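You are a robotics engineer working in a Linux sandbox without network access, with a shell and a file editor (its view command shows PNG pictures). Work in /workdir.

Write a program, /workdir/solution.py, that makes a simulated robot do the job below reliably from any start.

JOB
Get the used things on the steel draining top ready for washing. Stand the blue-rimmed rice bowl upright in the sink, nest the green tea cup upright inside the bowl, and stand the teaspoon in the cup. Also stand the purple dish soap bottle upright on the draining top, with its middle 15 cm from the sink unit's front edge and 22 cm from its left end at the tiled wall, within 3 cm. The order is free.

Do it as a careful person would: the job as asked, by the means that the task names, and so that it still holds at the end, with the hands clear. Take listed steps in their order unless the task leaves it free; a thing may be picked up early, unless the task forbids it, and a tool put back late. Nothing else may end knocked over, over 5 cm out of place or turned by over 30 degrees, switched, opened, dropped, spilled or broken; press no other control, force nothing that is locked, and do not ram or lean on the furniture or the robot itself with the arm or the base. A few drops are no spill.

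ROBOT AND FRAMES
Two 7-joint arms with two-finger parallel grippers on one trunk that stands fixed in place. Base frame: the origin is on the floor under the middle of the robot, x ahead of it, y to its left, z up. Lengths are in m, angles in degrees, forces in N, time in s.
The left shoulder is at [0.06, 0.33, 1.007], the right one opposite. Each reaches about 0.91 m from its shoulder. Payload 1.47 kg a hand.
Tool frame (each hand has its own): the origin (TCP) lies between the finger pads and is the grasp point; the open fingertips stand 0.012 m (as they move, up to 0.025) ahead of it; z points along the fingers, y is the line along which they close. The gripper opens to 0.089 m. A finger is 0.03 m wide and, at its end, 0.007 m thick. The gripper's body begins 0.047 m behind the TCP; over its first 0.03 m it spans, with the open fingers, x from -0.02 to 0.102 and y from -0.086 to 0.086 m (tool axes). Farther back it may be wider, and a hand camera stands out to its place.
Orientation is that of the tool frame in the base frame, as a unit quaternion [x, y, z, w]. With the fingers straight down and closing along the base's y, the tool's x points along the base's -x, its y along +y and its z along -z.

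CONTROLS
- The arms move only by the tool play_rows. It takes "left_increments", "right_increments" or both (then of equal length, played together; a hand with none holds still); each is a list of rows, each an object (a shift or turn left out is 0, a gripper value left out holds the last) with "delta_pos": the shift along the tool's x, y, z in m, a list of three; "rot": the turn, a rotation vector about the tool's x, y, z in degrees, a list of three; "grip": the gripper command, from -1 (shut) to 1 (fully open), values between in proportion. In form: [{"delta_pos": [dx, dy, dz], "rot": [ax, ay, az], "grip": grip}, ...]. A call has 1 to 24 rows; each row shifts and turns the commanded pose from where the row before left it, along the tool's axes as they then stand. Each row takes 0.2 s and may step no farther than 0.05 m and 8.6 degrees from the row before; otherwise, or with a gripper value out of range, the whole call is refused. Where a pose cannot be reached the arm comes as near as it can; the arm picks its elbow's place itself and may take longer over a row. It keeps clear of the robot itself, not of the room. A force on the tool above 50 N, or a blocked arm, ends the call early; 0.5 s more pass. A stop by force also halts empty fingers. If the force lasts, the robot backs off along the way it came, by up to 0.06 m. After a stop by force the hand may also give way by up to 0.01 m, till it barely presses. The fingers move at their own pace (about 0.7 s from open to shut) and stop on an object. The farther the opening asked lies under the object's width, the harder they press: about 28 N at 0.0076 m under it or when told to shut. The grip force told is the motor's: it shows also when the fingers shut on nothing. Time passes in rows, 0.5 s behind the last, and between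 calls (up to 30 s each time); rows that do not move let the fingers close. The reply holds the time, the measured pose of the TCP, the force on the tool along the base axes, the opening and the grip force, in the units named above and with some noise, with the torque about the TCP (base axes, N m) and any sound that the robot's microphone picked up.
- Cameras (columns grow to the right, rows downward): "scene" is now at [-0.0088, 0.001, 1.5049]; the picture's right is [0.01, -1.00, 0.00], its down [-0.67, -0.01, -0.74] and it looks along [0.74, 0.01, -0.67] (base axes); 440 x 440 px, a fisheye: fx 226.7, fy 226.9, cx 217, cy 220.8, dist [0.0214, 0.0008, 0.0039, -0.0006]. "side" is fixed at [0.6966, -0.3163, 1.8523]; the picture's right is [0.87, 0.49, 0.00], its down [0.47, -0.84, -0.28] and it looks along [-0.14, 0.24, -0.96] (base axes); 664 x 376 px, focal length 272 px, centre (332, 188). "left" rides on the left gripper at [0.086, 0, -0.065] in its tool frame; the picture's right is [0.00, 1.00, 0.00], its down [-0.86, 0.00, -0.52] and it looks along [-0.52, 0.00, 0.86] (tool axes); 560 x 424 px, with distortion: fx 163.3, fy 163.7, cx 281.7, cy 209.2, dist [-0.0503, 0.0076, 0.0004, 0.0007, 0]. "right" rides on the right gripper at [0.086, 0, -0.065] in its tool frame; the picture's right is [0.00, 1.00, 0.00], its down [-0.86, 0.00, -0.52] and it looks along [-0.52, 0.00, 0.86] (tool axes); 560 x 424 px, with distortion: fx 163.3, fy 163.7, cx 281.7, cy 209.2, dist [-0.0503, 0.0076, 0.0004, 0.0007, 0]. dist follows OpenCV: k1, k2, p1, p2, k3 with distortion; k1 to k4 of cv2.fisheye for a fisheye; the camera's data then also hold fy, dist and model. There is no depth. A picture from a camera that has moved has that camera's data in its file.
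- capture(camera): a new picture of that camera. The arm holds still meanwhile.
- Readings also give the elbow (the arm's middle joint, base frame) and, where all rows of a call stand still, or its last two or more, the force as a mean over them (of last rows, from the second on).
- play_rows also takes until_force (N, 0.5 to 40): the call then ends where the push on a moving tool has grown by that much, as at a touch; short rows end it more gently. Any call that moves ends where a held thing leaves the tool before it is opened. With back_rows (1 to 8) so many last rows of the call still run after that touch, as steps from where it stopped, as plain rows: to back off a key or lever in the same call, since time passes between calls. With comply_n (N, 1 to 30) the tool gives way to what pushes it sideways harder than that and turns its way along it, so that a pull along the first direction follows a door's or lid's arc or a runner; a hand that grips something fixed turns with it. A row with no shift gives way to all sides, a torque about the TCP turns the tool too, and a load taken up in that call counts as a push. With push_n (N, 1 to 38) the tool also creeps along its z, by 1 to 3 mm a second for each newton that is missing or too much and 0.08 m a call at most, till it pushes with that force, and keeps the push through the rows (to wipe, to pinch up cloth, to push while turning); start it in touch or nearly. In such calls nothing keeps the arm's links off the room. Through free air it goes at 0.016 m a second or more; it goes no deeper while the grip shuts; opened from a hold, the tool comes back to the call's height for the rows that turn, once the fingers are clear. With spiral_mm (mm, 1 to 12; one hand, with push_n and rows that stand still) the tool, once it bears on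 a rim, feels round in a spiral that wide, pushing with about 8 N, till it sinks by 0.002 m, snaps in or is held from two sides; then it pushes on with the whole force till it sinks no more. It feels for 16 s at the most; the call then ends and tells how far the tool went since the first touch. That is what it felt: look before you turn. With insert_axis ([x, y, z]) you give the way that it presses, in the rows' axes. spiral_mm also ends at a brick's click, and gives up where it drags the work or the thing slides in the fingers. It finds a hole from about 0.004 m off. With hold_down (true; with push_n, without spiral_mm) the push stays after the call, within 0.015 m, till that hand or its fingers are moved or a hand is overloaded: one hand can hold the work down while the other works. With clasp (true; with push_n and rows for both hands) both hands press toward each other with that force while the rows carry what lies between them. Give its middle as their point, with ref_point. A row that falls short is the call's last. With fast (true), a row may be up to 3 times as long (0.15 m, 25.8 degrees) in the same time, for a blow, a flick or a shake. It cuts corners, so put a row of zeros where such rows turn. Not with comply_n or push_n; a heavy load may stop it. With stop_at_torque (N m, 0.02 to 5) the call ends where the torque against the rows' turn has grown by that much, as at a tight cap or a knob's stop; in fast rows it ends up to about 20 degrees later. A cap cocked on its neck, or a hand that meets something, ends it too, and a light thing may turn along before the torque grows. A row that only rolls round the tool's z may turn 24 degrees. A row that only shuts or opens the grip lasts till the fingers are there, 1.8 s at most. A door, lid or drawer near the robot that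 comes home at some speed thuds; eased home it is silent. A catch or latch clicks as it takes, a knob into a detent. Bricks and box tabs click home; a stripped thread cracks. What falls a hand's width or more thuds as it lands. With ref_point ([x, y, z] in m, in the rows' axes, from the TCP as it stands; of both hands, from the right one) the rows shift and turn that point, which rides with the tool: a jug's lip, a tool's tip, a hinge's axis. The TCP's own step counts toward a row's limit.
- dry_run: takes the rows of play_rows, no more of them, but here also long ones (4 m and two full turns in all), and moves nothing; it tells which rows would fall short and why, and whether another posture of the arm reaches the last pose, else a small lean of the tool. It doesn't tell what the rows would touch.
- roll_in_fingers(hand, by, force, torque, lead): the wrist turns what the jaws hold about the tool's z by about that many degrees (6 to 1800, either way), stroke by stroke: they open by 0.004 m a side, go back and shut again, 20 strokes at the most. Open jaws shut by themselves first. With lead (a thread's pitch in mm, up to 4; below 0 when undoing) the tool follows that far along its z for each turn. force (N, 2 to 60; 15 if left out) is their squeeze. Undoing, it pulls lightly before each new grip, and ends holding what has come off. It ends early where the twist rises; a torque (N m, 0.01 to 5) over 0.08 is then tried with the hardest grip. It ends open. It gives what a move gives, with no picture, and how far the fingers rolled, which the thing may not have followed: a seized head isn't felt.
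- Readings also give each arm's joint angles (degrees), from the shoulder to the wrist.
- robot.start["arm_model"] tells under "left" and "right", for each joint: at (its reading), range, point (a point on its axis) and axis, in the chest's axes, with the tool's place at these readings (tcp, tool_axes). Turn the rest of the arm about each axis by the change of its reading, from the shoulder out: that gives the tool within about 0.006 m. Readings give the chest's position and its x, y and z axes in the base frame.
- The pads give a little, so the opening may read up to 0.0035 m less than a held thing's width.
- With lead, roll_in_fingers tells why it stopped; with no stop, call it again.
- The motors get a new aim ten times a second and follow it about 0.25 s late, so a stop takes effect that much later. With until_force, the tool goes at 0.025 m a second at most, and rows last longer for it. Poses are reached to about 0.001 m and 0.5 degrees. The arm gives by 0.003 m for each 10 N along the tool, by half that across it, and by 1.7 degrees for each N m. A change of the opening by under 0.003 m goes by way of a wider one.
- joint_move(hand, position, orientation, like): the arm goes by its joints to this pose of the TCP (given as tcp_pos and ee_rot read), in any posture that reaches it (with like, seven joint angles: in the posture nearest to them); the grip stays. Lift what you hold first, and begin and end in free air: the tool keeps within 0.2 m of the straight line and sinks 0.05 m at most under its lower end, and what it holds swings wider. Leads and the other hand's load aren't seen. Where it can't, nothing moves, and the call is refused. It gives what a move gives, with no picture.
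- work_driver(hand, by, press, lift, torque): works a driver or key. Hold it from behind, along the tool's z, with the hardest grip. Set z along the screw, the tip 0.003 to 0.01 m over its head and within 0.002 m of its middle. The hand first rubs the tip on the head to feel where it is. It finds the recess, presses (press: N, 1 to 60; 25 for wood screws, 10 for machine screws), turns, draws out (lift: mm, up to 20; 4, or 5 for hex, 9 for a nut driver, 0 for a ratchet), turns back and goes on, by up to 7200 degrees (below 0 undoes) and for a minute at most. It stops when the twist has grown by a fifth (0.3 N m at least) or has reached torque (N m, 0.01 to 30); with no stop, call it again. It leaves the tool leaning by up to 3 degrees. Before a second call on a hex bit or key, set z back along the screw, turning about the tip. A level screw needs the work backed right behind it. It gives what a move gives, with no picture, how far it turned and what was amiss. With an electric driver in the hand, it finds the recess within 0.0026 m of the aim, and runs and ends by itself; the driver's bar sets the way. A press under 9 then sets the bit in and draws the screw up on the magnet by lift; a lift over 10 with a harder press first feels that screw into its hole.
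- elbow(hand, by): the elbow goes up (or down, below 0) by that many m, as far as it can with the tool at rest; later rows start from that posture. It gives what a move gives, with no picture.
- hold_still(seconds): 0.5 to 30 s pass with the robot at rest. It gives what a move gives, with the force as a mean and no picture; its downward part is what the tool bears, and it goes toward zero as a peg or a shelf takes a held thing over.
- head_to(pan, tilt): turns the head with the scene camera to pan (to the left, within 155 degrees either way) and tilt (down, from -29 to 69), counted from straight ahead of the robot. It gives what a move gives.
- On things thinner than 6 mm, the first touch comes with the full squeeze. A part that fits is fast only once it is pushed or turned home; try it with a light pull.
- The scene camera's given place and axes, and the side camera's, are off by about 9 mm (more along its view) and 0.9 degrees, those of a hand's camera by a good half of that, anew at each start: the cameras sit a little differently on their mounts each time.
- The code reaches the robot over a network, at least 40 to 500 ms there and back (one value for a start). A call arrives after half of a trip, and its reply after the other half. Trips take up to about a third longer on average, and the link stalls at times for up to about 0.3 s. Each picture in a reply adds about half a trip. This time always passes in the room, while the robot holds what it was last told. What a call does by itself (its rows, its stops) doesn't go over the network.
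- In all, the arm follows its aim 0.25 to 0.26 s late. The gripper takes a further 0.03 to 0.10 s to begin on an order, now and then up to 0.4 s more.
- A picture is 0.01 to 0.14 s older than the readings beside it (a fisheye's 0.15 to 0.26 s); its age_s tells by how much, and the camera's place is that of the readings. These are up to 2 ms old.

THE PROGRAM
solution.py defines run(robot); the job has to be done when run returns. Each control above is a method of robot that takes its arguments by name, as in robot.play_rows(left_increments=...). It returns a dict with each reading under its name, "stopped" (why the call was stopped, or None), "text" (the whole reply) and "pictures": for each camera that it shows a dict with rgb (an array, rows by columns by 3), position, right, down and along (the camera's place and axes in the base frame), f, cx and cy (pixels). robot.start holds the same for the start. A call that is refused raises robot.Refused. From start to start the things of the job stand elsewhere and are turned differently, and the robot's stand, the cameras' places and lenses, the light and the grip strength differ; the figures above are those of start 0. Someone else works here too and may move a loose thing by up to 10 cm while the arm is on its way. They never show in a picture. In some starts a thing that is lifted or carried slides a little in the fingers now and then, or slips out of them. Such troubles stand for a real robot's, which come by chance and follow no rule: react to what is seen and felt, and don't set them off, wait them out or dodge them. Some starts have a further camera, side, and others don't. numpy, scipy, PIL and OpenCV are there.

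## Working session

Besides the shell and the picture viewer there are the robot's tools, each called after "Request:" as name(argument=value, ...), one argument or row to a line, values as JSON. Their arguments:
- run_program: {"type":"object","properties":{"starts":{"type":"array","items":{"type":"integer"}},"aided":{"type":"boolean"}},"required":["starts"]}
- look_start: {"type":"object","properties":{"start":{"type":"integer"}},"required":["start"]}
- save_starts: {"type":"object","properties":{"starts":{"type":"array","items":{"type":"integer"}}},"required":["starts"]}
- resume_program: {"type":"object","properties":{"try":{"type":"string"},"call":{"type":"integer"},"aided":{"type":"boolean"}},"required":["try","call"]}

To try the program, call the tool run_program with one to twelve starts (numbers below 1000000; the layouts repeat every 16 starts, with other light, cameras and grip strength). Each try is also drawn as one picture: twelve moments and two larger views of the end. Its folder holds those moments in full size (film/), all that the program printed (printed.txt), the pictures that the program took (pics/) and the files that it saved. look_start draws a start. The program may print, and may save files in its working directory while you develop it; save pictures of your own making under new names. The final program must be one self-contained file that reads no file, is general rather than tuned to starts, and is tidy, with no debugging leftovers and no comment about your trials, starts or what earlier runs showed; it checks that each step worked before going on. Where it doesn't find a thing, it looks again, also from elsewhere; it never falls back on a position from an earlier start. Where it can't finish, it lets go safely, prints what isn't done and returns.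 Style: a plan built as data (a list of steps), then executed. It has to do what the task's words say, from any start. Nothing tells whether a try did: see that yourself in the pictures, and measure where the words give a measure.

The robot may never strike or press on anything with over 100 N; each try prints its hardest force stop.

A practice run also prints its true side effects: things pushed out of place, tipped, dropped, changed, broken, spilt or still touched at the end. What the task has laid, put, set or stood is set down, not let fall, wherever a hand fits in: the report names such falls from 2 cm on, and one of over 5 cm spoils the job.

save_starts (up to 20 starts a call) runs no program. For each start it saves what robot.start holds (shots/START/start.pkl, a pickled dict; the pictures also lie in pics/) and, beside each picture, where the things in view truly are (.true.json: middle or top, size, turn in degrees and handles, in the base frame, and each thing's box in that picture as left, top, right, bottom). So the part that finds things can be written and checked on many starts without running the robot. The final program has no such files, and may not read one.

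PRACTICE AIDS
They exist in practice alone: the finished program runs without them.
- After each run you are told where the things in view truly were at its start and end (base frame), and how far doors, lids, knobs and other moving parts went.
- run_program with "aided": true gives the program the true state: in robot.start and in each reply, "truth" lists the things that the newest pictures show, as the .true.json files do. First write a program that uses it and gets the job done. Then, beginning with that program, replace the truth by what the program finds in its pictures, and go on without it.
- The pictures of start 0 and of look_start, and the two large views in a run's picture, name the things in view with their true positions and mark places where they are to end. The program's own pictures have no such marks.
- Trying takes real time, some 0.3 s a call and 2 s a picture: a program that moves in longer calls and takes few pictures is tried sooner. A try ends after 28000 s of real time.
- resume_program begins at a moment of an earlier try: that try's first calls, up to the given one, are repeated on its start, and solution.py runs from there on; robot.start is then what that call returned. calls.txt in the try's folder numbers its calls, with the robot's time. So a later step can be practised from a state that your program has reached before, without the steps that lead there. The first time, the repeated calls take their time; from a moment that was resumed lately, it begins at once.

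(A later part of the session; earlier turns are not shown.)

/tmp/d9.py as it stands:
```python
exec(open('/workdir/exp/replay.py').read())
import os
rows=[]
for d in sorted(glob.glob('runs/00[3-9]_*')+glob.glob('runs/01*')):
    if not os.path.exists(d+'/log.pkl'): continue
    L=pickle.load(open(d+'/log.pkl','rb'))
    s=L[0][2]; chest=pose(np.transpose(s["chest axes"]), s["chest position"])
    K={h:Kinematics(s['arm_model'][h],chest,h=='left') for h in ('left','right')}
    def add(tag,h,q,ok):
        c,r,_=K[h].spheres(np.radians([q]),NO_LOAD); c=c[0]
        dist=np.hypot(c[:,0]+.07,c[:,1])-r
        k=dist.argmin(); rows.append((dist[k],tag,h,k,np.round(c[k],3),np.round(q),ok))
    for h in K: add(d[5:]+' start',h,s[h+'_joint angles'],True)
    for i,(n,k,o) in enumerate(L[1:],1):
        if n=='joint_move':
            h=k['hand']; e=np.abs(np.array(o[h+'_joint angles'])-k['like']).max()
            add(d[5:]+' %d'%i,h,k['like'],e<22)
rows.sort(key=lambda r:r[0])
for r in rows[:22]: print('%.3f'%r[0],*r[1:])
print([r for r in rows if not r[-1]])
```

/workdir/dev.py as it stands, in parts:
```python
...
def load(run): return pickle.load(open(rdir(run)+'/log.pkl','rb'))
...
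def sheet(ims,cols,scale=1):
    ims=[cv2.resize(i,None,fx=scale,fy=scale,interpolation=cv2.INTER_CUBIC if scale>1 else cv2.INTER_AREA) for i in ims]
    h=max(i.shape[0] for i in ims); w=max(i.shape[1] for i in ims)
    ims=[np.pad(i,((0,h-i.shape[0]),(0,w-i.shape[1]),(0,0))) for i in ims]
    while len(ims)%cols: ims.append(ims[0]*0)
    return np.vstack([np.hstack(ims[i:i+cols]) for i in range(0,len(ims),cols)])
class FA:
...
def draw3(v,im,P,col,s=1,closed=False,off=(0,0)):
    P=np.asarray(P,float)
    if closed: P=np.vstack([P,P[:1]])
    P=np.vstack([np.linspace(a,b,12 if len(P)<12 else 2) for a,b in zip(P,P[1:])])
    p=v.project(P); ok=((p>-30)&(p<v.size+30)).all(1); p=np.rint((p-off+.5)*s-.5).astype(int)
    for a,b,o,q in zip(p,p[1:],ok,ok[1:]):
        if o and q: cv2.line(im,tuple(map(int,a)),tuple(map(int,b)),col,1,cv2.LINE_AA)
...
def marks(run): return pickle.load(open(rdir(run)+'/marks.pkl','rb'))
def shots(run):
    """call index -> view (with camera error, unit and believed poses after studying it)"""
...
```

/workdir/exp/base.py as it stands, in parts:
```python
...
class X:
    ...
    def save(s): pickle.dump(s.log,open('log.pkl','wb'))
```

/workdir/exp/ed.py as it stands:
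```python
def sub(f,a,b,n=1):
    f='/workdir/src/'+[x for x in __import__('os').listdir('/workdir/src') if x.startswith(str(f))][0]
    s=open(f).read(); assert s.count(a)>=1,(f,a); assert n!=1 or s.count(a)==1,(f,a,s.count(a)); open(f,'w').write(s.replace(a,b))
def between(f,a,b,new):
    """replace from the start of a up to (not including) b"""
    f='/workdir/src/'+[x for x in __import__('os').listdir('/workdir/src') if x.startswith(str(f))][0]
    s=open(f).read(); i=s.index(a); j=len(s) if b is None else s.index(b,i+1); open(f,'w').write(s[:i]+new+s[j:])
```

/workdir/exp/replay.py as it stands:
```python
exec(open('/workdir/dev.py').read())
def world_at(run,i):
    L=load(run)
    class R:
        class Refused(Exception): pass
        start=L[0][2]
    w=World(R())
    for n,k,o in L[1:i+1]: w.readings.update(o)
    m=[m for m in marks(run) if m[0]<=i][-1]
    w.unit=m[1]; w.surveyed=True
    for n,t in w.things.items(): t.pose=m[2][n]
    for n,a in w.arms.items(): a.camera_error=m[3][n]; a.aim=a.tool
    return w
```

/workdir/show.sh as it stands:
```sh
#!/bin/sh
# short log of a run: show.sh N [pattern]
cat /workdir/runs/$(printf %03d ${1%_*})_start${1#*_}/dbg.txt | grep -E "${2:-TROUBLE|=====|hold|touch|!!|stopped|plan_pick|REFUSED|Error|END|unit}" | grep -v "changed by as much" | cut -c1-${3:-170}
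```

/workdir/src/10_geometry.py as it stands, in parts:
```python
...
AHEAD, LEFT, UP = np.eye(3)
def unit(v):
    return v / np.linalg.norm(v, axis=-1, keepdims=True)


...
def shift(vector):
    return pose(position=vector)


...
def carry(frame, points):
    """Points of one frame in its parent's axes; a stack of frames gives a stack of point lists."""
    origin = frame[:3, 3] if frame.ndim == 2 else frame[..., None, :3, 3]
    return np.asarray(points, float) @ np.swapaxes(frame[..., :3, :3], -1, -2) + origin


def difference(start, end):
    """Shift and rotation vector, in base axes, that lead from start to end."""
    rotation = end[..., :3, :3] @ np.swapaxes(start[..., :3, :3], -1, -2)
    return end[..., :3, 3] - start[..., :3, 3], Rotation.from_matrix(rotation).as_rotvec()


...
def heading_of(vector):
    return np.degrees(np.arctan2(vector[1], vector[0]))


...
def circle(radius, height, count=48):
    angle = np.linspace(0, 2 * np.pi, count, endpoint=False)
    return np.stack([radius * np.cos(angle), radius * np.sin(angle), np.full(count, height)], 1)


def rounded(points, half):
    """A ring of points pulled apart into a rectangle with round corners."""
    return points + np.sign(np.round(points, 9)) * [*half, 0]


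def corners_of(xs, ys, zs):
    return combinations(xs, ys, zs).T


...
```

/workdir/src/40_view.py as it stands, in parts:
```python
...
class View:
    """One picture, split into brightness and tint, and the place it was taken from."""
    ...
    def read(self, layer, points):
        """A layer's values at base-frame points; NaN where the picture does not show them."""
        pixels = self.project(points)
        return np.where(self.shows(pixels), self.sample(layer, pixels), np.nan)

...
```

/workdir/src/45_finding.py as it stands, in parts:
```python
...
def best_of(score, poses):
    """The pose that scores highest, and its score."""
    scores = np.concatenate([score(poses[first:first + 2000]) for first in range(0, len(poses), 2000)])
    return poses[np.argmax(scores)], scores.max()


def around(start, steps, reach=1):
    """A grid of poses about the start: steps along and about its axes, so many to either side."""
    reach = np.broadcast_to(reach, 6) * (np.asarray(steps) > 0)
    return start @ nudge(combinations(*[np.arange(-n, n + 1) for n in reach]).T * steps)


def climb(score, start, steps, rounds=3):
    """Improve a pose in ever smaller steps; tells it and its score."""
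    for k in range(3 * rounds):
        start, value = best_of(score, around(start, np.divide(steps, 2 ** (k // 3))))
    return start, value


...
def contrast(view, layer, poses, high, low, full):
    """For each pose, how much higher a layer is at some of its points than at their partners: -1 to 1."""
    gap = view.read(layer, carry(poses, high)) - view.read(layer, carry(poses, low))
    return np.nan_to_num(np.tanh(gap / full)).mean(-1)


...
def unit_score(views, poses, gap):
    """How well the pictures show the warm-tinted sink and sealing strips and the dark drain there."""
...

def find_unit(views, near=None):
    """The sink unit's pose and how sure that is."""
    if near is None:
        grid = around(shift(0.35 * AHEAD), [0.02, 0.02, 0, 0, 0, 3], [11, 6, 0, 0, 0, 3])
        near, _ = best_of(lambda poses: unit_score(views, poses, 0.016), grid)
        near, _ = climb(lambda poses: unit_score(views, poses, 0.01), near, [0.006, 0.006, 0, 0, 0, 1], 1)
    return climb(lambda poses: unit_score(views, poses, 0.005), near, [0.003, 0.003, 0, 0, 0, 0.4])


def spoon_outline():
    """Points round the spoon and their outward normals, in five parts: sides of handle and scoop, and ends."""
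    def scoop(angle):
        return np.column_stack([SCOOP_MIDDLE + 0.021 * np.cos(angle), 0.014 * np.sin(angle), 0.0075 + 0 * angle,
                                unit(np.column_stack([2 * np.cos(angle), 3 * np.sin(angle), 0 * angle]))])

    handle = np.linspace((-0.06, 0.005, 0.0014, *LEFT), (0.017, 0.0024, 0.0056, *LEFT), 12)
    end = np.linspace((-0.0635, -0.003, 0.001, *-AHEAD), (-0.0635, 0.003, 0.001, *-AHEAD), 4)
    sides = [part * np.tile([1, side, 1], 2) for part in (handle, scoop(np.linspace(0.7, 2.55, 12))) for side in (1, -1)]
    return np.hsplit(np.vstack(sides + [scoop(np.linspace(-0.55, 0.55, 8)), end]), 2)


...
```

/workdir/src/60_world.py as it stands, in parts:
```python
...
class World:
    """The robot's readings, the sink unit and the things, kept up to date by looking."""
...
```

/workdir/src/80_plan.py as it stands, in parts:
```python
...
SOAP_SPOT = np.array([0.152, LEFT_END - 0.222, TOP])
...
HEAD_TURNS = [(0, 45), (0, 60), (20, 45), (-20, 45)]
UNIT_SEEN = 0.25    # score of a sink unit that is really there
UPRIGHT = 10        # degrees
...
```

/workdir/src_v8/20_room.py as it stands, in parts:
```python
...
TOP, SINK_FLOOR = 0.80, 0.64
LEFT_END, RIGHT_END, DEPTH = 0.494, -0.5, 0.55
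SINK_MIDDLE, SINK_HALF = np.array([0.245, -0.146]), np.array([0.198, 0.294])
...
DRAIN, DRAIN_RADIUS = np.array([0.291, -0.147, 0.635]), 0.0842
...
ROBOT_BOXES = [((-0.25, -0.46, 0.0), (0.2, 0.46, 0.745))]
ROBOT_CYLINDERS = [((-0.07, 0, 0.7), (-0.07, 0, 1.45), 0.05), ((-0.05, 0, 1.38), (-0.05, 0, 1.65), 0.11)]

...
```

View /workdir/runs/009_start7/film/00_0s.png

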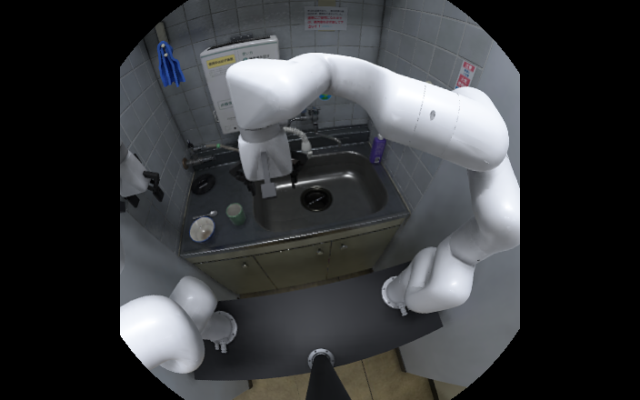

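```bash
cd /workdir; sed -i "s#runs/00\[3-9\]_\*#runs/00[6-9]_*#" /tmp/d9.py; python /tmp/d9.py
```

```text
0.098 006_start0 78 left 3 [-0.045  0.151  1.221] [-44. -44.  63. 158.  48.  57. -21.] True
0.099 006_start0 84 left 3 [0.08  0.033 0.992] [-85. -87. 103. 102.  89.  76.  -6.] True
0.102 008_start4 6 left 3 [-0.038  0.154  1.227] [-47. -47.  38. 130.  10.  89. 153.] True
0.104 006_start0 119 left 3 [0.012 0.136 1.229] [-63. -35. 103. 117.  89.  18. -94.] True
0.104 006_start0 5 left 3 [-0.019  0.151  1.232] [-52. -46.  38. 119.  22. 118. -21.] True
0.109 009_start15 246 left 9 [-0.055  0.16   1.243] [-27. -67.  34. 143.  22. 106.  59.] True
0.112 009_start7 6 left 3 [-0.098  0.164  1.198] [-40. -60.   7. 112.  14.  98. 104.] False
0.113 008_start3 start left 3 [-0.008  0.156  1.239] [-56. -45.  28. 129.  19.  93. 146.] True
0.113 009_start3 start left 3 [-0.008  0.156  1.239] [-56. -45.  28. 129.  19.  93. 146.] True
0.120 009_start6 6 left 11 [0.026 0.14  1.278] [  5. -40.  50. 132.  -3.  56. -78.] True
0.120 006_start0 14 left 3 [0.061 0.116 1.215] [-75. -47.  59. 123.  39.  79.  24.] True
0.128 006_start0 126 left 14 [ 0.108 -0.003  1.093] [  -6.    6.   80.  135.  156.   -2. -104.] True
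0.130 009_start13 start left 3 [0.003 0.17  1.252] [-54. -40.  37. 106.  23. 106. 162.] True
0.130 006_start0 10 left 5 [0.085 0.101 1.212] [-92. -66.  66. 107.  50.  99.  60.] True
0.131 006_start0 161 right 3 [ 0.065 -0.128  1.227] [-76. -40.  77. 132. 139.  22.  76.] True
0.132 006_start0 88 left 3 [0.113 0.039 1.041] [-92. -76. 111.  97.  84.  69.  -5.] True
0.133 006_start0 170 right 3 [ 0.062 -0.135  1.233] [-75. -36.  88. 112.  83. -20.  10.] False
0.134 006_start0 15 left 3 [-0.     0.176  1.255] [-50. -36.  52. 132.  33.  55. -14.] True
0.135 006_start0 139 right 3 [ 0.074 -0.124  1.223] [-78. -41.  80. 110.  30.  80.  82.] True
0.136 009_start15 266 left 9 [-0.014  0.18   1.286] [-24. -53.  37. 137.  11. 106.  76.] True
0.137 006_start0 6 left 4 [0.069 0.133 1.232] [-85. -52.  55. 123.  32. 124.  49.] True
0.140 006_start0 7 left 5 [0.115 0.061 1.147] [-105.  -81.   46.  107.   63.  128.  135.] True
[(np.float64(0.11171033802376251), '009_start7 6', 'left', np.int64(3), array([-0.098,  0.164,  1.198]), array([-40., -60.,   7., 112.,  14.,  98., 104.]), np.False_), (np.float64(0.13320364364114445), '006_start0 170', 'right', np.int64(3), array([ 0.062, -0.135,  1.233]), array([-75., -36.,  88., 112.,  83., -20.,  10.]), np.False_)]
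```

```bash
cd /workdir; ./show.sh 9_7 . 170 | head -32; for s in 3 4 5 6 9 13 15; do ./show.sh 9_$s "unit" | tr '\n' ' '; echo; done; python - <<'E'
exec(open('/workdir/dev.py').read())
for s in (3,4,5,6,7,9,13,15):
    M=marks(f'9_{s}')[-1]
    print(s,[np.round(np.r_[1000*difference(np.eye(4),e)[0],np.degrees(difference(np.eye(4),e)[1])],1) for e in M[3].values()])
E
```

```text
[  0    0.0] unit [0.3537, 0.0015, 0.0] h0 t0 yaw -0.10 0.38 0.3s
[  6   13.4]   stopped: stopped (left hand): the force on the tool passed its limit at 50 N (the readings are from after the stop); the commanded pose is now the measured
[  6   13.4]   !! the left wrist leant on something, up to 26 N
[  6   13.4] unit [0.3537, 0.0022, 0.0] h0 t0 yaw -0.20 0.38 0.4s
[ 18   31.1] unit [0.3582, -0.0031, 0.0] h0 t0 yaw -0.10 0.29 0.2s
[ 18   31.1] study None False 5.6s
[ 18   31.1]       bowl [0.423, 0.354, 0.8] h0 t0 d7.4 err [2.0, -3.0, -0.5] true yaw -148.0 tilt 0
[ 18   31.1]       cup [0.4715, 0.2116, 0.8] h6 t0 d6.4 err [1.5, -1.4, 0.0] true yaw -56.0 tilt 0
[ 18   31.1]       spoon [0.5268, 0.3791, 0.8] h-89 t0 d7.9 err [-0.2, -1.9, 1.0] true yaw -90.0 tilt 3
[ 18   31.1] study None False 0.6s
[ 18   31.1] study None False 0.4s
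[ 18   31.1]       bottle [0.6814, -0.4654, 0.8] h83 t0 d8.1 err [-3.6, 1.6, 0.5] true yaw 86.0 tilt 0
[ 18   31.1] study None False 0.2s
[ 18   31.1]       bowl [0.4236, 0.3595, 0.8] h0 t0 d8.3 err [2.6, 2.5, -0.5] true yaw -148.0 tilt 0
[ 18   31.1] study None False 0.6s
[ 21   41.7] study bowl True 0.2s
[ 21   41.7]       bowl [0.4221, 0.356, 0.8] h0 t0 d4.2 err [1.1, -1.0, -0.5] true yaw -148.0 tilt 0
[ 21   41.7]       cup [0.471, 0.2129, 0.8] h11 t0 d6.0 err [1.0, -0.1, 0.0] true yaw -56.0 tilt 0
[ 21   41.7]       spoon [0.5273, 0.3811, 0.8] h-88 t0 d5.3 err [0.3, 0.1, 1.0] true yaw -90.0 tilt 3
[ 21   41.7] plan_pick left bowl 5.2s ('grip 0.00 all 2.34 sweep 0.000', '[0.4767, 0.3556, 0.8573] h-90 t156', [17.0, 19.0, -22.0, 101.0, 5.0, 86.0, -97.0])
[ 22   48.3] width [0.04] -> 0.0406 0.1 [0.7, -0.8, 0.3]
[ 27   56.4] study bowl True 0.2s
[ 27   56.4]       bowl [0.4216, 0.3581, 0.8] h-2 t0 d4.6 err [0.6, 1.1, -0.5] true yaw -148.0 tilt 0
[ 27   56.4]       cup [0.4712, 0.2151, 0.8] h8 t0 d3.2 err [1.2, 2.1, 0.0] true yaw -56.0 tilt 0
[ 27   56.4]       spoon [0.5268, 0.3837, 0.8] h-90 t0 d4.5 err [-0.2, 2.7, 1.0] true yaw -90.0 tilt 3
[ 29   60.1] feel True left [-16.4, 0.4, -35.1] [0.1, -0.6, 1.7]
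[ 30   61.0] width [0.04, 0.04] -> 0.0406 0.0 [-0.4, -0.2, 1.3]
[ 31   62.4] pick_up TROUBLE Trouble the fingers did not get hold of the bowl
[ 35   67.8] study bowl True 0.3s
[ 35   67.8]       bowl [0.4729, 0.4162, 0.8] h-2 t0 d4.3 err [-2.1, 0.2, -0.5] true yaw -148.0 tilt 0
[ 35   67.8] plan_pick left bowl 6.1s ('grip 0.00 all 2.57 sweep 0.000', '[0.4438, 0.37, 0.8573] h-32 t156', [-4.0, -24.0, 11.0, 152.0, -25.0, 43.0, -8.0])
[ 36   75.0] width [0.04] -> 0.0406 0.1 [0.3, -0.4, 0.3]
[  0    0.0] unit [0.2458, 0.0075, 0.0] h-1 t0 yaw -1.20 0.54 0.3s [ 14   22.1] unit [0.2412, -0.0014, 0.0] h0 t0 yaw 0.30 0.49 0.2s 
[  0    0.0] unit [0.3011, 0.0061, 0.0] h-1 t0 yaw -1.50 0.46 0.3s [ 13   20.1] unit [0.2927, -0.0012, 0.0] h0 t0 yaw -0.20 0.49 0.2s 
[  0    0.0] unit [0.2915, 0.0, 0.0] h0 t0 yaw 0.30 0.44 0.3s [ 14   23.0] unit [0.2915, -0.003, 0.0] h0 t0 yaw 0.30 0.46 0.2s 
[  0    0.0] unit [0.3386, -0.0136, 0.0] h0 t0 yaw 0.70 0.40 0.4s [ 13   23.8] unit [0.3385, -0.0068, 0.0] h0 t0 yaw 0.90 0.38 0.2s 
[  0    0.0] unit [0.3447, -0.0052, 0.0] h1 t0 yaw 1.00 0.54 0.4s [ 15   25.7] unit [0.3403, -0.0053, 0.0] h1 t0 yaw 1.70 0.39 0.2s 
[  0    0.0] unit [0.293, 0.0, 0.0] h0 t0 yaw 0.10 0.63 0.4s [ 14   22.9] unit [0.2937, -0.0015, 0.0] h0 t0 yaw 0.30 0.61 0.2s 
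[  0    0.0] unit [0.2907, 0.0015, 0.0] h0 t0 yaw -0.40 0.50 0.4s [ 13   25.7] unit [0.2914, -0.0023, 0.0] h0 t0 yaw 0.70 0.45 0.2s 
3 [array([ 1.6,  4.4, -7.4,  0. ,  0. , -0.1]), array([-3. ,  5.6,  6.6,  0. ,  0. , -0.6])]
4 [array([-3.4, -2. , -0.6,  0. ,  0. , -0.1]), array([-2.2, -1.2, -1.8,  0. ,  0. ,  0.2])]
5 [array([ 0.6,  2.6, 15. ,  0. ,  0. ,  0.1]), array([ 5.4,  0.4, 14.8,  0. ,  0. , -0. ])]
6 [array([4.2, 6. , 3.2, 0. , 0. , 0.6]), array([-5.4,  0.8,  8.2,  0. ,  0. ,  0.3])]
7 [array([ 2.4, -6.2,  8.6,  0. ,  0. , -0.2]), array([-0.8, -1.6,  3.2,  0. ,  0. ,  0. ])]
9 [array([ 1.2, -1.4,  2.4,  0. ,  0. ,  0. ]), array([ 2.4,  3.2, -0.6,  0. ,  0. , -0.4])]
13 [array([-3. , -0.4, 11. ,  0. ,  0. , -0.4]), array([-2.8,  2.6, -2.6,  0. ,  0. , -0.1])]
15 [array([ 4.4,  2.8, 17.8,  0. ,  0. , -0.6]), array([2. , 1.4, 7.8, 0. , 0. , 0.4])]
```

```bash
cd /workdir; cat > /tmp/d10.py <<'E'
exec(open('/workdir/dev.py').read())
run=sys.argv[1]; S=shots(run); ks=sorted(S)[:4]; print(ks)
ims=[]
for k in ks[-3:] if run=='9_7' else ks[:3]:
    v=S[k]; U=S[sorted(S)[5]].unit
    im=np.clip(v.rgb*1.5,0,255).astype(np.uint8).copy()
    for UU,col in ((U,(255,60,60)),(shift([round((U[0,3]-.245)/.05)*.05+.245,0,0]),(60,255,60))):
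        draw3(v,im,carry(UU,rounded(circle(0.111, TOP, 40), (0.0956, 0.189)) + [0.2475, SINK_MIDDLE[1], 0]),col,1,True)
        draw3(v,im,carry(UU,circle(DRAIN_RADIUS,0,20)+DRAIN),col,1,True)
        draw3(v,im,carry(UU,[[0,-.5,TOP],[0,.494,TOP]]),col)
    w=np.clip(128+v.warmth*900,0,255).astype(np.uint8)
    ims+=[im,np.dstack([w]*3)]
    xs=np.arange(-.02,.021,.004)
    P=shift(np.outer(xs,AHEAD))@shift([round((U[0,3]-.245)/.05)*.05+.245,0,0])
    print(k,np.round(unit_score([v],P,0.005),2))
save('t',sheet(ims,2))
E
python /tmp/d10.py 9_7
```

```text
[4, 9, 15, 18]
9 [0.42 0.56 0.66 0.67 0.57 0.37 0.28 0.3  0.31 0.25 0.2 ]
15 [0.37 0.46 0.63 0.73 0.7  0.52 0.32 0.24 0.31 0.31 0.25]
18 [-0.03 -0.03 -0.05 -0.03 -0.   -0.01 -0.04 -0.03 -0.02 -0.03 -0.05]
```

View /workdir/pics/t.png

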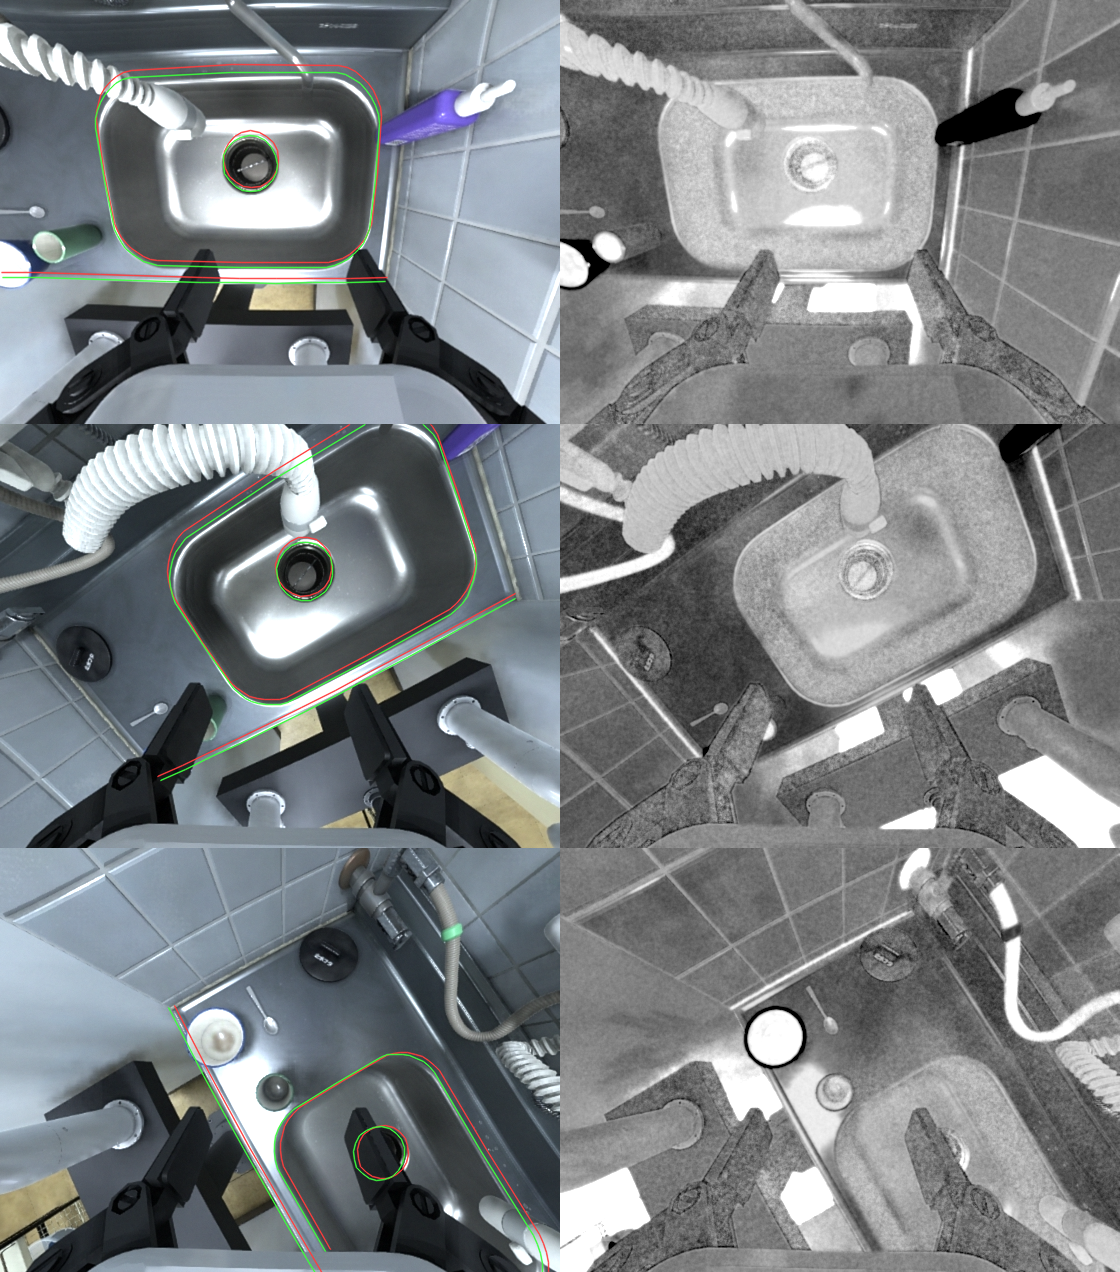

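```bash
cd /workdir; cp -r src src_v9; python - <<'E'
exec(open('/workdir/exp/ed.py').read())
between(45,'def find_unit(views','def spoon_outline','''def find_unit(views, near=None):
    """The sink unit's pose and how sure that is."""
    if near is None:
        grid = around(shift(0.35 * AHEAD), [0.02, 0.02, 0, 0, 0, 3], [11, 6, 0, 0, 0, 3])
        near, _ = best_of(lambda poses: unit_score(views, poses, 0.016), grid)
    grid = around(near, [0.005, 0.005, 0, 0, 0, 1], [6, 5, 0, 0, 0, 3])
    near, _ = best_of(lambda poses: unit_score(views, poses, 0.007), grid)
    return climb(lambda poses: unit_score(views, poses, 0.005), near, [0.002, 0.002, 0, 0, 0, 0.4], 2)


''')
sub(20,'ROBOT_CYLINDERS = [((-0.07, 0, 0.7), (-0.07, 0, 1.45), 0.05),','ROBOT_CYLINDERS = [((-0.1, 0, 0.7), (-0.1, 0, 1.45), 0.1),')
E
cat > /tmp/d11.py <<'E'
exec(open('/workdir/dev.py').read())
import os
E=[]
for d in sorted(glob.glob('runs/00[789]_*')+glob.glob('runs/01*')):
    run='%d_%s'%(int(d[5:8]),d[14:])
    if not os.path.exists(d+'/marks.pkl'): continue
    S=shots(run); L=load(run); ks=sorted(S)[:4]; ks=ks[1:] if run=='9_7' else ks[:3]
    close=[S[k] for k in ks]; st=L[0][2]; views=[]
    for h in ('left','right'):
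        a=FA(h); a.st=st; a.camera_error=[v.arm.camera_error for v in close if v.arm.name==h][-1]; views.append(View(st['pictures'][h],a))
    views.append(View(st['pictures']['scene']))
    t=time.time(); U0,s0=find_unit(views); U,s=find_unit(close+close+views,U0)
    nom=round((U[0,3]-.245)/.05)*.05+.245
    e=[1000*(U[0,3]-nom),1000*U[1,3],heading_of(U[:3,0]),*(1000*(carry(U,SOAP_SPOT)-SOAP_SPOT-[nom,0,0])[:2])]; E.append(e)
    print(run,'first %.1f %.1f %.2f'%(1000*(U0[0,3]-nom),1000*U0[1,3],s0),np.round(e,1),'%.2f %.1fs'%(s,time.time()-t))
print(np.mean(E,0),np.std(E,0))
E
python /tmp/d11.py
```

```text
7_1 first 5.0 -3.0 0.58 [ -9.   -5.    1.4 -15.7  -1.4] 0.48 0.9s
8_0 first -3.0 -2.0 0.45 [-0.1 -0.9  0.  -0.1 -0.9] 0.43 0.9s
8_2 first -2.0 1.1 0.50 [-0.   2.1 -0.2  0.9  1.5] 0.45 0.8s
8_3 first -3.0 0.0 0.54 [-4.  -2.   0.4 -5.9 -0.9] 0.52 0.9s
8_4 first 0.0 -2.0 0.47 [-3.  -1.1 -0.2 -2.  -1.6] 0.49 0.9s
9_13 first -2.1 0.0 0.67 [-1.1 -1.   0.2 -2.  -0.5] 0.61 0.9s
9_15 first -3.0 -3.0 0.39 [-3. -1.  0. -3. -1.] 0.47 0.7s
9_3 first -3.0 0.0 0.54 [-4.  -2.   0.4 -5.9 -0.9] 0.49 1.2s
9_4 first 0.0 -2.0 0.47 [-3.  -1.  -0.2 -2.  -1.5] 0.49 0.9s
9_5 first -4.0 -2.0 0.44 [-3. -2. -0. -3. -2.] 0.44 0.8s
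9_6 first -7.3 -12.7 0.40 [ -7.4  -6.7   0.8 -11.2  -4.6] 0.38 0.9s
9_7 first 8.0 2.0 0.38 [ -9.   -4.    0.6 -11.9  -2.4] 0.41 0.8s
9_9 first -0.0 -2.0 0.52 [ -4.1  -4.    1.4 -10.8  -0.4] 0.39 1.2s
[-3.8889 -2.1906  0.3538 -5.5782 -1.2691] [2.8363 2.1519 0.5387 4.9842 1.3228]
```

```bash
cd /workdir; python - <<'E'
exec(open('/workdir/dev.py').read())
for run in ('7_1','9_7','9_6','9_9','8_0'):
    L=load(run); t=L[0][2].get('truth')
    if not t: print(run,'no truth'); continue
    T=t['things'] if isinstance(t,dict) else t
    print(run,[(x['name'],x.get('centre') or x.get('top')) for x in T if any(w in x['name'] for w in('sink','drain','lid','top'))])
    if isinstance(t,dict): print({k:v for k,v in t.items() if k!='things'})
E
ls shots | head -50; python - <<'E'
import json,glob
for s in (1,7,6,9,0):
    f=glob.glob(f'/workdir/shots/{s}/pics/*scene*.true.json')[0]; t=json.load(open(f))
    T=t['things'] if isinstance(t,dict) else t
    print(s,[(x['name'],x.get('centre') or x.get('top')) for x in T if any(w in x['name'] for w in('sink','drain','lid','top'))], {k:v for k,v in t.items() if k!='things'} if isinstance(t,dict) else '')
E
```

```text
7_1 [('sink bowl', [0.59, -0.146, 0.64]), ('draining top', [0.55, 0.32, 0.8]), ('heater capacity slider', [0.782, 0.083, 1.018])]
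9_7 [('sink bowl', [0.59, -0.146, 0.64]), ('draining top', [0.55, 0.32, 0.8])]
9_6 [('sink bowl', [0.59, -0.146, 0.64]), ('draining top', [0.55, 0.32, 0.8])]
9_9 [('sink bowl', [0.59, -0.146, 0.64]), ('draining top', [0.55, 0.32, 0.8]), ('heater capacity slider', [0.782, 0.083, 1.018])]
8_0 [('sink bowl', [0.59, -0.146, 0.64]), ('draining top', [0.55, 0.32, 0.8]), ('heater capacity slider', [0.782, 0.083, 1.018])]
0
1
10
1000
1001
11
12
13
14
15
16
17
18
19
2
20
21
22
23
24
25
26
27
28
29
3
30
31
4
5
5002
6
7
70003
8
9
1 [('sink bowl', [0.59, -0.146, 0.64]), ('draining top', [0.55, 0.32, 0.8]), ('heater capacity slider', [0.782, 0.083, 1.018])] {'time_s': 0.0}
7 [('sink bowl', [0.59, -0.146, 0.64]), ('draining top', [0.55, 0.32, 0.8])] {'time_s': 0.0}
6 [('sink bowl', [0.59, -0.146, 0.64]), ('draining top', [0.55, 0.32, 0.8])] {'time_s': 0.0}
9 [('sink bowl', [0.59, -0.146, 0.64]), ('draining top', [0.55, 0.32, 0.8]), ('heater capacity slider', [0.782, 0.083, 1.018])] {'time_s': 0.0}
0 [('sink bowl', [0.59, -0.146, 0.64]), ('draining top', [0.55, 0.32, 0.8]), ('heater capacity slider', [0.782, 0.083, 1.018])] {'time_s': 0.0}
```

```bash
cd /workdir; cat > /tmp/d12.py <<'E'
exec(open('/workdir/dev.py').read())
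import os
xs=np.arange(-.016,.0241,.002); print(xs*1000)
for run in ('7_1','8_0','8_2','9_3','9_5','9_6','9_7','9_9','9_15'):
    S=shots(run); ks=sorted(S)[:4]; ks=ks[1:] if run=='9_7' else ks[:3]
    nom=round((S[sorted(S)[5]].unit[0,3]-.245)/.05)*.05+.245
    P=np.stack(np.broadcast_arrays(xs[:,None]+nom,np.linspace(-.4,.45,40)[None],TOP),-1)
    for lay in ('warmth','brightness'):
        p=np.nanmean([np.nanmedian(S[k].read(getattr(S[k],lay),P),1) for k in ks],0)
        print(run.ljust(5),lay[0],np.rint((p-p[-1])*100).astype(int))
E
python /tmp/d12.py 2>/dev/null
```

```text
[-16. -14. -12. -10.  -8.  -6.  -4.  -2.   0.   2.   4.   6.   8.  10.  12.  14.  16.  18.  20.  22.  24.]
7_1   w [19 18 18 16 16 16 15 13 12 10  8  7  6  4  3  1  0  0  0  0  0]
7_1   b [-35 -35 -35 -35 -36 -38 -31 -14  -6   1   1   2   2   2  -2  -6  -9  -8  -4   0   0]
8_0   w [15 16 16 17 16 15 14 13 12 11  9  7  6  4  3  2  2  2  2  1  0]
8_0   b [-42 -44 -45 -45 -48 -49 -50 -49 -46 -37 -19  -5   2   7  11   7  -5 -16 -20 -12   0]
8_2   w [20 19 19 19 19 19 19 18 17 14 12 10  9  8  7  6  4  2  0  0  0]
8_2   b [-34 -33 -33 -32 -32 -32 -32 -32 -31 -28 -15   3  15  15  22  18   6  -7 -15 -16   0]
9_3   w [ 6  7  7  7  7  7  8  7  5  3  3  3  3  3  2  0 -1 -3 -3 -1  0]
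9_3   b [ -99 -107 -106 -114 -116 -110  -89  -76  -69  -48  -27  -24   -8   -2   -8  -19  -30  -36  -26   -7    0]
9_5   w [20 21 20 22 22 21 19 16 12 10  8  6  6  5  4  3  2  1  1  0  0]
9_5   b [-64 -62 -63 -63 -62 -62 -61 -55 -42 -28 -16  -8   0   5  -4 -15 -22 -22 -13  -7   0]
9_6   w [10  9 10 10 10 10  9  8  7  6  6  5  5  4  3  2  0 -1 -1 -1  0]
9_6   b [-67 -67 -67 -67 -68 -69 -65 -62 -47 -26 -11  -2  -1  -1  -9 -22 -32 -35 -29 -12   0]
9_7   w [10 11 11 10  8  8  5  5  5  5  4  4  3  3  3  1  0 -2 -2 -2  0]
9_7   b [-36 -38 -39 -39 -38 -38 -37 -33 -21 -10  -6  -1  -3   0   0  -5  -9 -14 -14  -8   0]
9_9   w [23 24 23 21 21 20 19 18 15 13 11  9  7  6  4  2  1  0  0  0  0]
9_9   b [-41 -41 -40 -41 -41 -41 -40 -30 -22 -18 -12  -5  -1  -5  -9 -14 -15  -9  -5  -2   0]
9_15  w [12 13 13 13 13 13 11  8  7  6  5  5  4  3  2  0 -1 -1 -1  0  0]
9_15  b [-56 -56 -57 -58 -57 -56 -55 -50 -38 -20  -7  -2  -3  -8  -8 -18 -24 -22 -16  -6   0]
```

```bash
cd /workdir; python - <<'E'
exec(open('/workdir/exp/ed.py').read())
between(45,'def unit_score(','def find_unit','''def unit_score(views, poses, gap):
    """How well the pictures show the warm-tinted sink and sealing strips, the dark drain and the front edge there."""
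    inner, outer = (rounded(circle(0.111 + side, TOP, 40), (0.0956, 0.189)) + [*SINK_MIDDLE, 0] for side in (-gap, gap))
    strips = corners_of(np.linspace(0.03, 0.3, 8), (LEFT_END + 0.001, RIGHT_END + 0.001), [TOP])
    beside = strips - np.sign(strips) * (0.005 + gap) * LEFT
    floor, drain = (circle(DRAIN_RADIUS + side, 0, 20) + DRAIN for side in (gap, -gap))
    edge, before = (corners_of([side], np.linspace(-0.45, 0.45, 24), [TOP]) for side in (gap, -gap))
    features = [(0.35, "warmth", inner, outer, 0.06), (0.15, "warmth", strips, beside, 0.08),
                (0.25, "brightness", floor, drain, 0.5), (0.25, "brightness", edge, before, 0.4)]
    return sum(weight * contrast(view, getattr(view, layer), poses, *feature)
               for weight, layer, *feature in features for view in views) / len(views)


''')
E
python /tmp/d11.py; cat > /tmp/d13.py <<'E'
exec(open('/workdir/dev.py').read())
import os
out=[]
for s in sorted(map(int,os.listdir('shots'))):
    st=pickle.load(open(f'shots/{s}/start.pkl','rb'))
    class R:
        class Refused(Exception): pass
        start=st
    w=World(R()); P=st['pictures']
    views=[View(P[a.name],a) for a in w.arms.values()]+[View(P['scene'])]
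    U,sc=find_unit(views)
    tr=[x for f in glob.glob(f'shots/{s}/pics/*.true.json') for x in json.load(open(f))['things'] if x['name']=='sink bowl'][0]
    nom=(tr.get('centre') or tr.get('top'))[0]-.245
    false=unit_score(views,around(shift([nom+.08,.07,0]),[.01,.01,0,0,0,2],[4,4,0,0,0,2]),.005).max()
    out.append([s,1000*(U[0,3]-nom),1000*U[1,3],heading_of(U[:3,0]),sc,false])
out=np.array(out); print(np.abs(out[:,1:4]).max(0),out[:,4].min(),out[:,5].max()); print(np.round(out[np.argsort(out[:,4])[:5]],2))
E
python /tmp/d13.py
```

```text
7_1 first 3.2 -4.0 0.48 [ -5.8  -3.    1.  -10.6  -0.4] 0.39 0.9s
8_0 first -15.0 1.0 0.39 [ 1.  -1.9 -0.   1.  -1.9] 0.40 0.8s
8_2 first -9.0 1.0 0.40 [2.  1.1 0.  2.  1.1] 0.39 0.9s
8_3 first -1.0 2.0 0.56 [-1.   0.  -0.2 -0.1 -0.5] 0.48 1.0s
8_4 first 3.0 -1.0 0.40 [-1.  -1.  -0.2 -0.1 -1.5] 0.41 1.0s
9_13 first 2.0 3.0 0.64 [ 2.   0.  -0.2  2.9 -0.5] 0.57 0.7s
9_15 first 4.0 -6.0 0.37 [-1.  0.  0. -1.  0.] 0.42 1.0s
9_3 first -1.0 2.0 0.56 [-1.  0.  0. -1.  0.] 0.47 0.9s
9_4 first 3.0 -1.0 0.40 [-1.  -1.  -0.2 -0.1 -1.5] 0.42 1.0s
9_5 first 0.0 3.0 0.48 [-1.  -2.   0.2 -1.9 -1.5] 0.44 1.1s
9_6 first -7.5 -11.5 0.38 [-4.5 -4.5  0.4 -6.4 -3.4] 0.34 1.0s
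9_7 first 10.0 0.0 0.40 [-6.  -2.9  0.2 -7.  -2.4] 0.35 1.1s
9_9 first 2.0 -3.0 0.48 [-0.1  0.   0.6 -2.9  1.6] 0.36 1.1s
[-1.3433 -1.1765  0.1231 -1.9307 -0.8556] [2.513  1.5362 0.3468 3.7348 1.3323]
[14.007  11.4903  1.8   ] 0.2925569713115692 0.15658287703990936
[[  17.     -3.07   -7.93    1.8     0.29    0.08]
 [1001.    -13.81   -9.74   -0.2     0.36    0.08]
 [1000.      0.01   -2.74    0.2     0.37    0.06]
 [   6.     -7.54  -11.49   -0.2     0.38    0.07]
 [  25.      1.01   -4.01   -0.8     0.39    0.16]]
```

```bash
cd /workdir; sed -i 's/^UNIT_SEEN = 0.25 /UNIT_SEEN = 0.22 /' src/80_plan.py; ./show.sh 9_9 . 190 | awk '/nest the cup/{p=1} p' | grep -v -E "^\[.{10}\]       (bowl|cup|bottle)" | head -90
```

```text
[ 80  162.7] ===== nest the cup in the bowl True
[ 83  167.3] study spoon True 0.5s
[ 83  167.3]       spoon [0.4625, 0.3897, 0.8] h-17 t0 d4.4 err [-1.5, -1.3, 1.0] true yaw -17.0 tilt 3
[ 83  167.3] plan_pick left spoon 4.3s ('grip 0.92 all 4.06 sweep 0.000', '[0.4372, 0.394, 0.8296] h-18 t166', [-40.0, -28.0, 33.0, 156.0, 24.0, 36.0, -44.0])
[ 84  174.3] width [0.024] -> 0.0243 0.1 [0.3, -0.4, 0.2]
[ 89  183.0] study spoon True 0.4s
[ 89  183.0]       spoon [0.4603, 0.3925, 0.8] h-17 t0 d3.6 err [-3.7, 1.5, 1.0] true yaw -17.0 tilt 3
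[ 91  189.2] feel False left [0.7, -0.1, -0.1] [0.3, 0.8, -0.1]
[ 92  191.2] feel True left [1.3, -0.3, -4.2] [-0.5, 0.0, 0.4]
[ 93  193.0]   stopped: stopped in row 2 (left hand): the held thing left the tool; the commanded pose is now the measured one
[ 93  193.0]   !! stopped in row 2 (left hand): the held thing left the tool; the commanded pose is now the measured one
[ 93  193.0] width [0.012, 0.0] -> 0.0001 23.0 [0.8, 0.4, -0.2]
[ 94  194.7] width [0.0081, 0.024] -> 0.0236 0.0 [0.1, 0.3, 2.2]
[ 95  196.3] pick_up TROUBLE Trouble the fingers did not get hold of the spoon
[ 98  200.9] study spoon True 0.5s
[ 98  200.9]       spoon [0.4649, 0.4031, 0.8] h-25 t0 d4.3 err [-4.1, -0.9, 1.0] true yaw -26.0 tilt 3
[ 98  200.9] plan_pick left spoon 3.5s ('grip 1.07 all 4.74 sweep 0.000', '[0.4539, 0.4045, 0.8296] h-26 t166', [-73.0, -38.0, 60.0, 150.0, 50.0, 47.0, -74.0])
[ 99  206.4] width [0.024] -> 0.0239 0.0 [0.5, -0.8, -0.4]
[103  212.4] study spoon True 0.4s
[103  212.4]       spoon [0.465, 0.4058, 0.8] h-26 t0 d3.6 err [-4.0, 1.8, 1.0] true yaw -26.0 tilt 3
[105  218.7] feel False left [0.4, 0.2, -0.2] [-0.1, 0.5, 0.0]
[106  220.8] feel True left [0.5, -0.7, -4.0] [0.1, 0.1, 1.4]
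[107  222.9]   stopped: stopped in row 2 (left hand): the force on the tool passed its limit at 50 N (the readings are from after the stop); the commanded pose is now the measured one
[107  222.9] width [0.012, 0.0] -> 0.0 22.3 [0.0, 0.7, 0.0]
[108  224.5] width [0.008, 0.024] -> 0.0237 0.1 [0.0, 0.4, -0.2]
[109  226.2] pick_up TROUBLE Trouble the fingers did not get hold of the spoon
[113  232.7] study spoon True 0.4s
[113  232.7]       spoon [0.471, 0.4145, 0.8] h-30 t0 d4.3 err [-4.0, -0.5, 1.0] true yaw -31.0 tilt 3
[113  232.7] plan_pick left spoon 3.0s ('grip 1.07 all 6.23 sweep 0.000', '[0.4602, 0.417, 0.8296] h-32 t166', [-67.0, -28.0, 53.0, 149.0, 40.0, 41.0, -75.0])
[114  237.6] width [0.024] -> 0.0237 0.1 [0.6, 0.1, 0.0]
[119  245.4] study spoon True 0.4s
[119  245.4]       spoon [0.4718, 0.4169, 0.8] h-31 t0 d3.6 err [-3.2, 1.9, 1.0] true yaw -31.0 tilt 3
[119  245.4] pick_up TROUBLE Trouble no clear way to the spoon
[119  245.4] plan_pick left spoon 1.8s ('grip 1.07 all 6.65 sweep 0.000', '[0.4611, 0.4195, 0.8296] h-32 t166', [-80.0, -37.0, 64.0, 147.0, 53.0, 50.0, -85.0])
[120  249.1] width [0.024] -> 0.0237 0.1 [-0.4, -0.5, -0.6]
[124  253.5] study spoon True 0.5s
[124  253.5]       spoon [0.4718, 0.4169, 0.8] h-31 t0 d3.6 err [-3.2, 1.9, 1.0] true yaw -31.0 tilt 3
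[125  258.7] feel False left [1.0, 1.3, -0.2] [-0.2, 0.3, 0.0]
[126  260.7] feel True left [1.4, -0.1, -3.9] [-0.1, -0.1, 1.3]
[127  262.3] width [0.012, 0.0] -> 0.0085 27.9 [0.7, -0.2, -1.4]
[127  262.3] pick_up ok
[130  265.0] study None False 0.4s
[130  265.0]       spoon [0.4724, 0.4167, 0.8126] h-30 t1 dinf err [-2.6, 1.7, 1.6] true yaw -30.0 tilt 3
[130  265.0] hold spoon 0.84 open 0.0085 in grip [-1.8, -1.1, -0.5] [0.6, 0.5, -0.3]
[136  283.1]   stopped: stopped in row 5 (left hand): the held thing left the tool; the commanded pose is now the measured one
[136  283.1]   !! heard: thud
[136  283.1]   !! stopped in row 5 (left hand): the held thing left the tool; the commanded pose is now the measured one
[136  283.1] set_down TROUBLE Trouble the left arm did not arrive: stopped in row 5 (left hand): the held thing left the tool; the commanded pose is now the measured one
[137  284.7] width [0.0082, 0.024] -> 0.0239 0.1 [0.2, 0.4, -0.4]
[142  293.0] study spoon False 4.9s
[142  293.0]       spoon [0.5183, -0.121, 0.648] h99 t0 dinf err [17.3, -32.0, -65.0] true yaw -40.0 tilt 113
[147  307.2] study spoon False 4.2s
[151  319.2] study spoon True 0.2s
[151  319.2]       spoon [0.5042, -0.074, 0.7143] h-53 t68 d6.0 err [4.8, 12.7, -0.5] true yaw -40.0 tilt 113
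[151  319.2] ===== stand the spoon in the cup True
[157  333.2] study bottle True 1.3s
[157  333.2] plan_pick right bottle 3.1s ('grip 0.80 all 2.42 sweep 0.000', '[0.8001, -0.4341, 0.9765] h-57 t120', [7.0, 32.0, 2.0, 83.0, -70.0, 59.0, 103.0])
[158  339.8] width [0.044] -> 0.0434 0.1 [-0.6, 0.9, 0.1]
[161  342.9] study bottle True 1.2s
[163  350.1] feel False left [0.0, 0.5, -0.1] [0.4, -1.2, -0.2]
[166  353.5] width [0.03, 0.0] -> 0.0278 27.7 [0.9, 0.6, 0.6]
[166  353.5] pick_up ok
[169  356.0] study None False 0.3s
[169  356.0] hold bottle 0.58 open 0.0278 in grip [-1.6, 0.3, -1.1] [-1.8, 1.7, -4.0]
[176  372.9] study None False 0.3s
[176  372.9] hold bottle 0.62 open 0.0275 in grip [-1.9, 1.3, 0.6] [-1.8, 1.4, -7.4]
[178  376.8] feel False left [-0.3, 0.2, 1.1] [-0.4, 0.4, -3.5]
[180  378.1] study None False 0.1s
[180  378.1] hold bottle 0.59 open 0.0275 in grip [-2.5, 1.2, 1.1] [-1.9, 0.4, -8.4]
[182  382.9] feel True left [0.9, 0.2, -7.6] [0.6, 0.5, -2.6]
[182  382.9]    touch True -0.0004
[183  384.9] width [0.0355, 0.044] -> 0.044 0.1 [-0.1, 0.1, -0.5]
[184  386.8] set_down ok
[190  399.1] study bottle True 1.3s
[190  399.1] ===== stand the soap on the draining top True
[193  404.5] study bowl True 0.2s
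[193  404.5] ===== stand the bowl in the sink True
[193  404.5] ===== nest the cup in the bowl True
[196  408.6] study spoon False 4.9s
[199  418.4] study spoon False 4.6s
[203  430.8] study spoon True 0.2s
[203  430.8]       spoon [0.5051, -0.0799, 0.7079] h-77 t58 d4.9 err [4.7, 6.6, -6.5] true yaw -40.0 tilt 113
[203  430.8] ===== stand the spoon in the cup True
[207  437.1] study bottle True 1.6s
[207  437.1] ===== stand the soap on the draining top True
[209  443.4] END
```

```bash
cd /workdir; cat /tmp/d2.py; cat exp/offline.py; cat runs/009_start9/printed.txt
```

```text
exec(open('/workdir/exp/offline.py').read().split("if __name__")[0])
def simspoon(s):
    w=mk(s); w.bowl.pose=in_sink(w).poses[0]; w.cup.pose=in_bowl(w).poses[0]
    global mk0
    return w
mk0=mk
def mk(s):
    w=mk0(s); w.bowl.pose=in_sink(w).poses[0]; w.cup.pose=in_bowl(w).poses[0]
    print(s,'unit %.3f'%w.unit[0,3],'spoon',w.on_unit(w.spoon.pose[:3,3])[:2],round(heading_of(w.spoon.pose[:3,0]))); return w
for s in map(int,sys.argv[1:]): sim(s,PLAN[2:3])
# offline planning check with true poses and a kinematic stand-in
exec(open('/workdir/dev.py').read())
NAMES={'bowl':'used rice bowl','cup':'tea cup','spoon':'teaspoon','bottle':'dish soap bottle'}
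class R:
    class Refused(Exception): pass
    def __init__(s,n): s.start=start(n)
def setq(w,a,q):
    T=a.model.forward(q[None])[0]; w.readings.update({a.name+'_joint angles':np.degrees(q),a.name+'_tcp_pos':T[:3,3],a.name+'_ee_rot':Rotation.from_matrix(T[:3,:3]).as_quat()}); a.aim=T
def mk(s):
    w=World(R(s)); T=truth(s); w.unit=shift([T['sink bowl']['top'][0]-.245,0,0]); w.surveyed=True
    for n,t in w.things.items(): t.pose=shift(T[NAMES[n]]['centre'][:2]+[.8])@turn(UP,T[NAMES[n]]['yaw'])
    for a in w.arms.values():
        def jm(q,a=a): setq(w,a,q); w.moves+=1; return True
        a.joint_move=jm
    w.moves=0
    return w
def desc(T): return 'h%4d tilt%3d'%(heading_of(T[:3,0]),180-tilt_of(T))
def sim(s,steps=PLAN):
    w=mk(s)
    for st in steps:
        th=w.things[st.thing]
        for k in range(3):
            t=time.time(); a=arms_for(w,th,0)[0]; park(w.other_arm(a)); P=st.places(w); plan=plan_pick(a,th,P); tag=''
            if plan is None: P=spots_on_top(w,th); plan=plan_pick(a,th,P); tag='STAGED'
            if plan is None: print(s,th.name,'NO PLAN %.0fs'%(time.time()-t)); th.pose=st.places(w).poses[0]; break
            g,q,_=plan; w.readings[a.name+'_opening']=g.open; w.moves=0; a.travel(q)
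            c=Rehearsal.going_on(a,q,np.zeros(1)).leg((th.pose@g.tool)[None],Bearing(g.open,touching=[SURFACE,th.name])).leg((th.pose@g.shut)[None],Bearing(g.open,NO_LOAD,th,[SURFACE])).best('x')
            r=plan_route(a,c.end,th,g.in_hand,g,P)
            print(s,th.name,tag,'grip %.2f w%.3f skew %d'%(g.cost,g.width,apart(g.tool,inverse(g.in_hand))[1]),desc(th.pose@g.tool),'all %.2f'%plan.cost,np.degrees(c.end).round().astype(int).tolist(),'->',desc(r.down),'route %.2f lift %.2f'%(r.cost,r.stops[1][2,3]-(th.pose@g.tool)[2,3]),'jm',w.moves,'%.0fs'%(time.time()-t),flush=True)
            th.pose=r.down@g.in_hand
            re=Rehearsal.going_on(a,c.end,np.zeros(1))
            q=c.end
            for T in (*r.stops,r.down,r.down@shift(-STANDOFF*UP)):
                o=a.model.forward(q[None])[0]
                for u in np.linspace(0,1,20): q=a.model.approach(q[None],blend(o,T,u)[None])[0]
            setq(w,a,q)
            if not tag: break
if __name__=='__main__':
    for s in map(int,sys.argv[1:]):
        try: sim(s)
        except Trouble as e: print(s,'TROUBLE',e)
stand the spoon in the cup: the fingers did not get hold of the spoon
stand the spoon in the cup: the fingers did not get hold of the spoon
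stand the spoon in the cup: no clear way to the spoon
stand the spoon in the cup: the left arm did not arrive: stopped in row 5 (left hand): the held thing left the tool; the commanded pose is now the measured one
Done: stand the bowl in the sink
Done: nest the cup in the bowl
Done: stand the spoon in the cup
Done: stand the soap on the draining top
```

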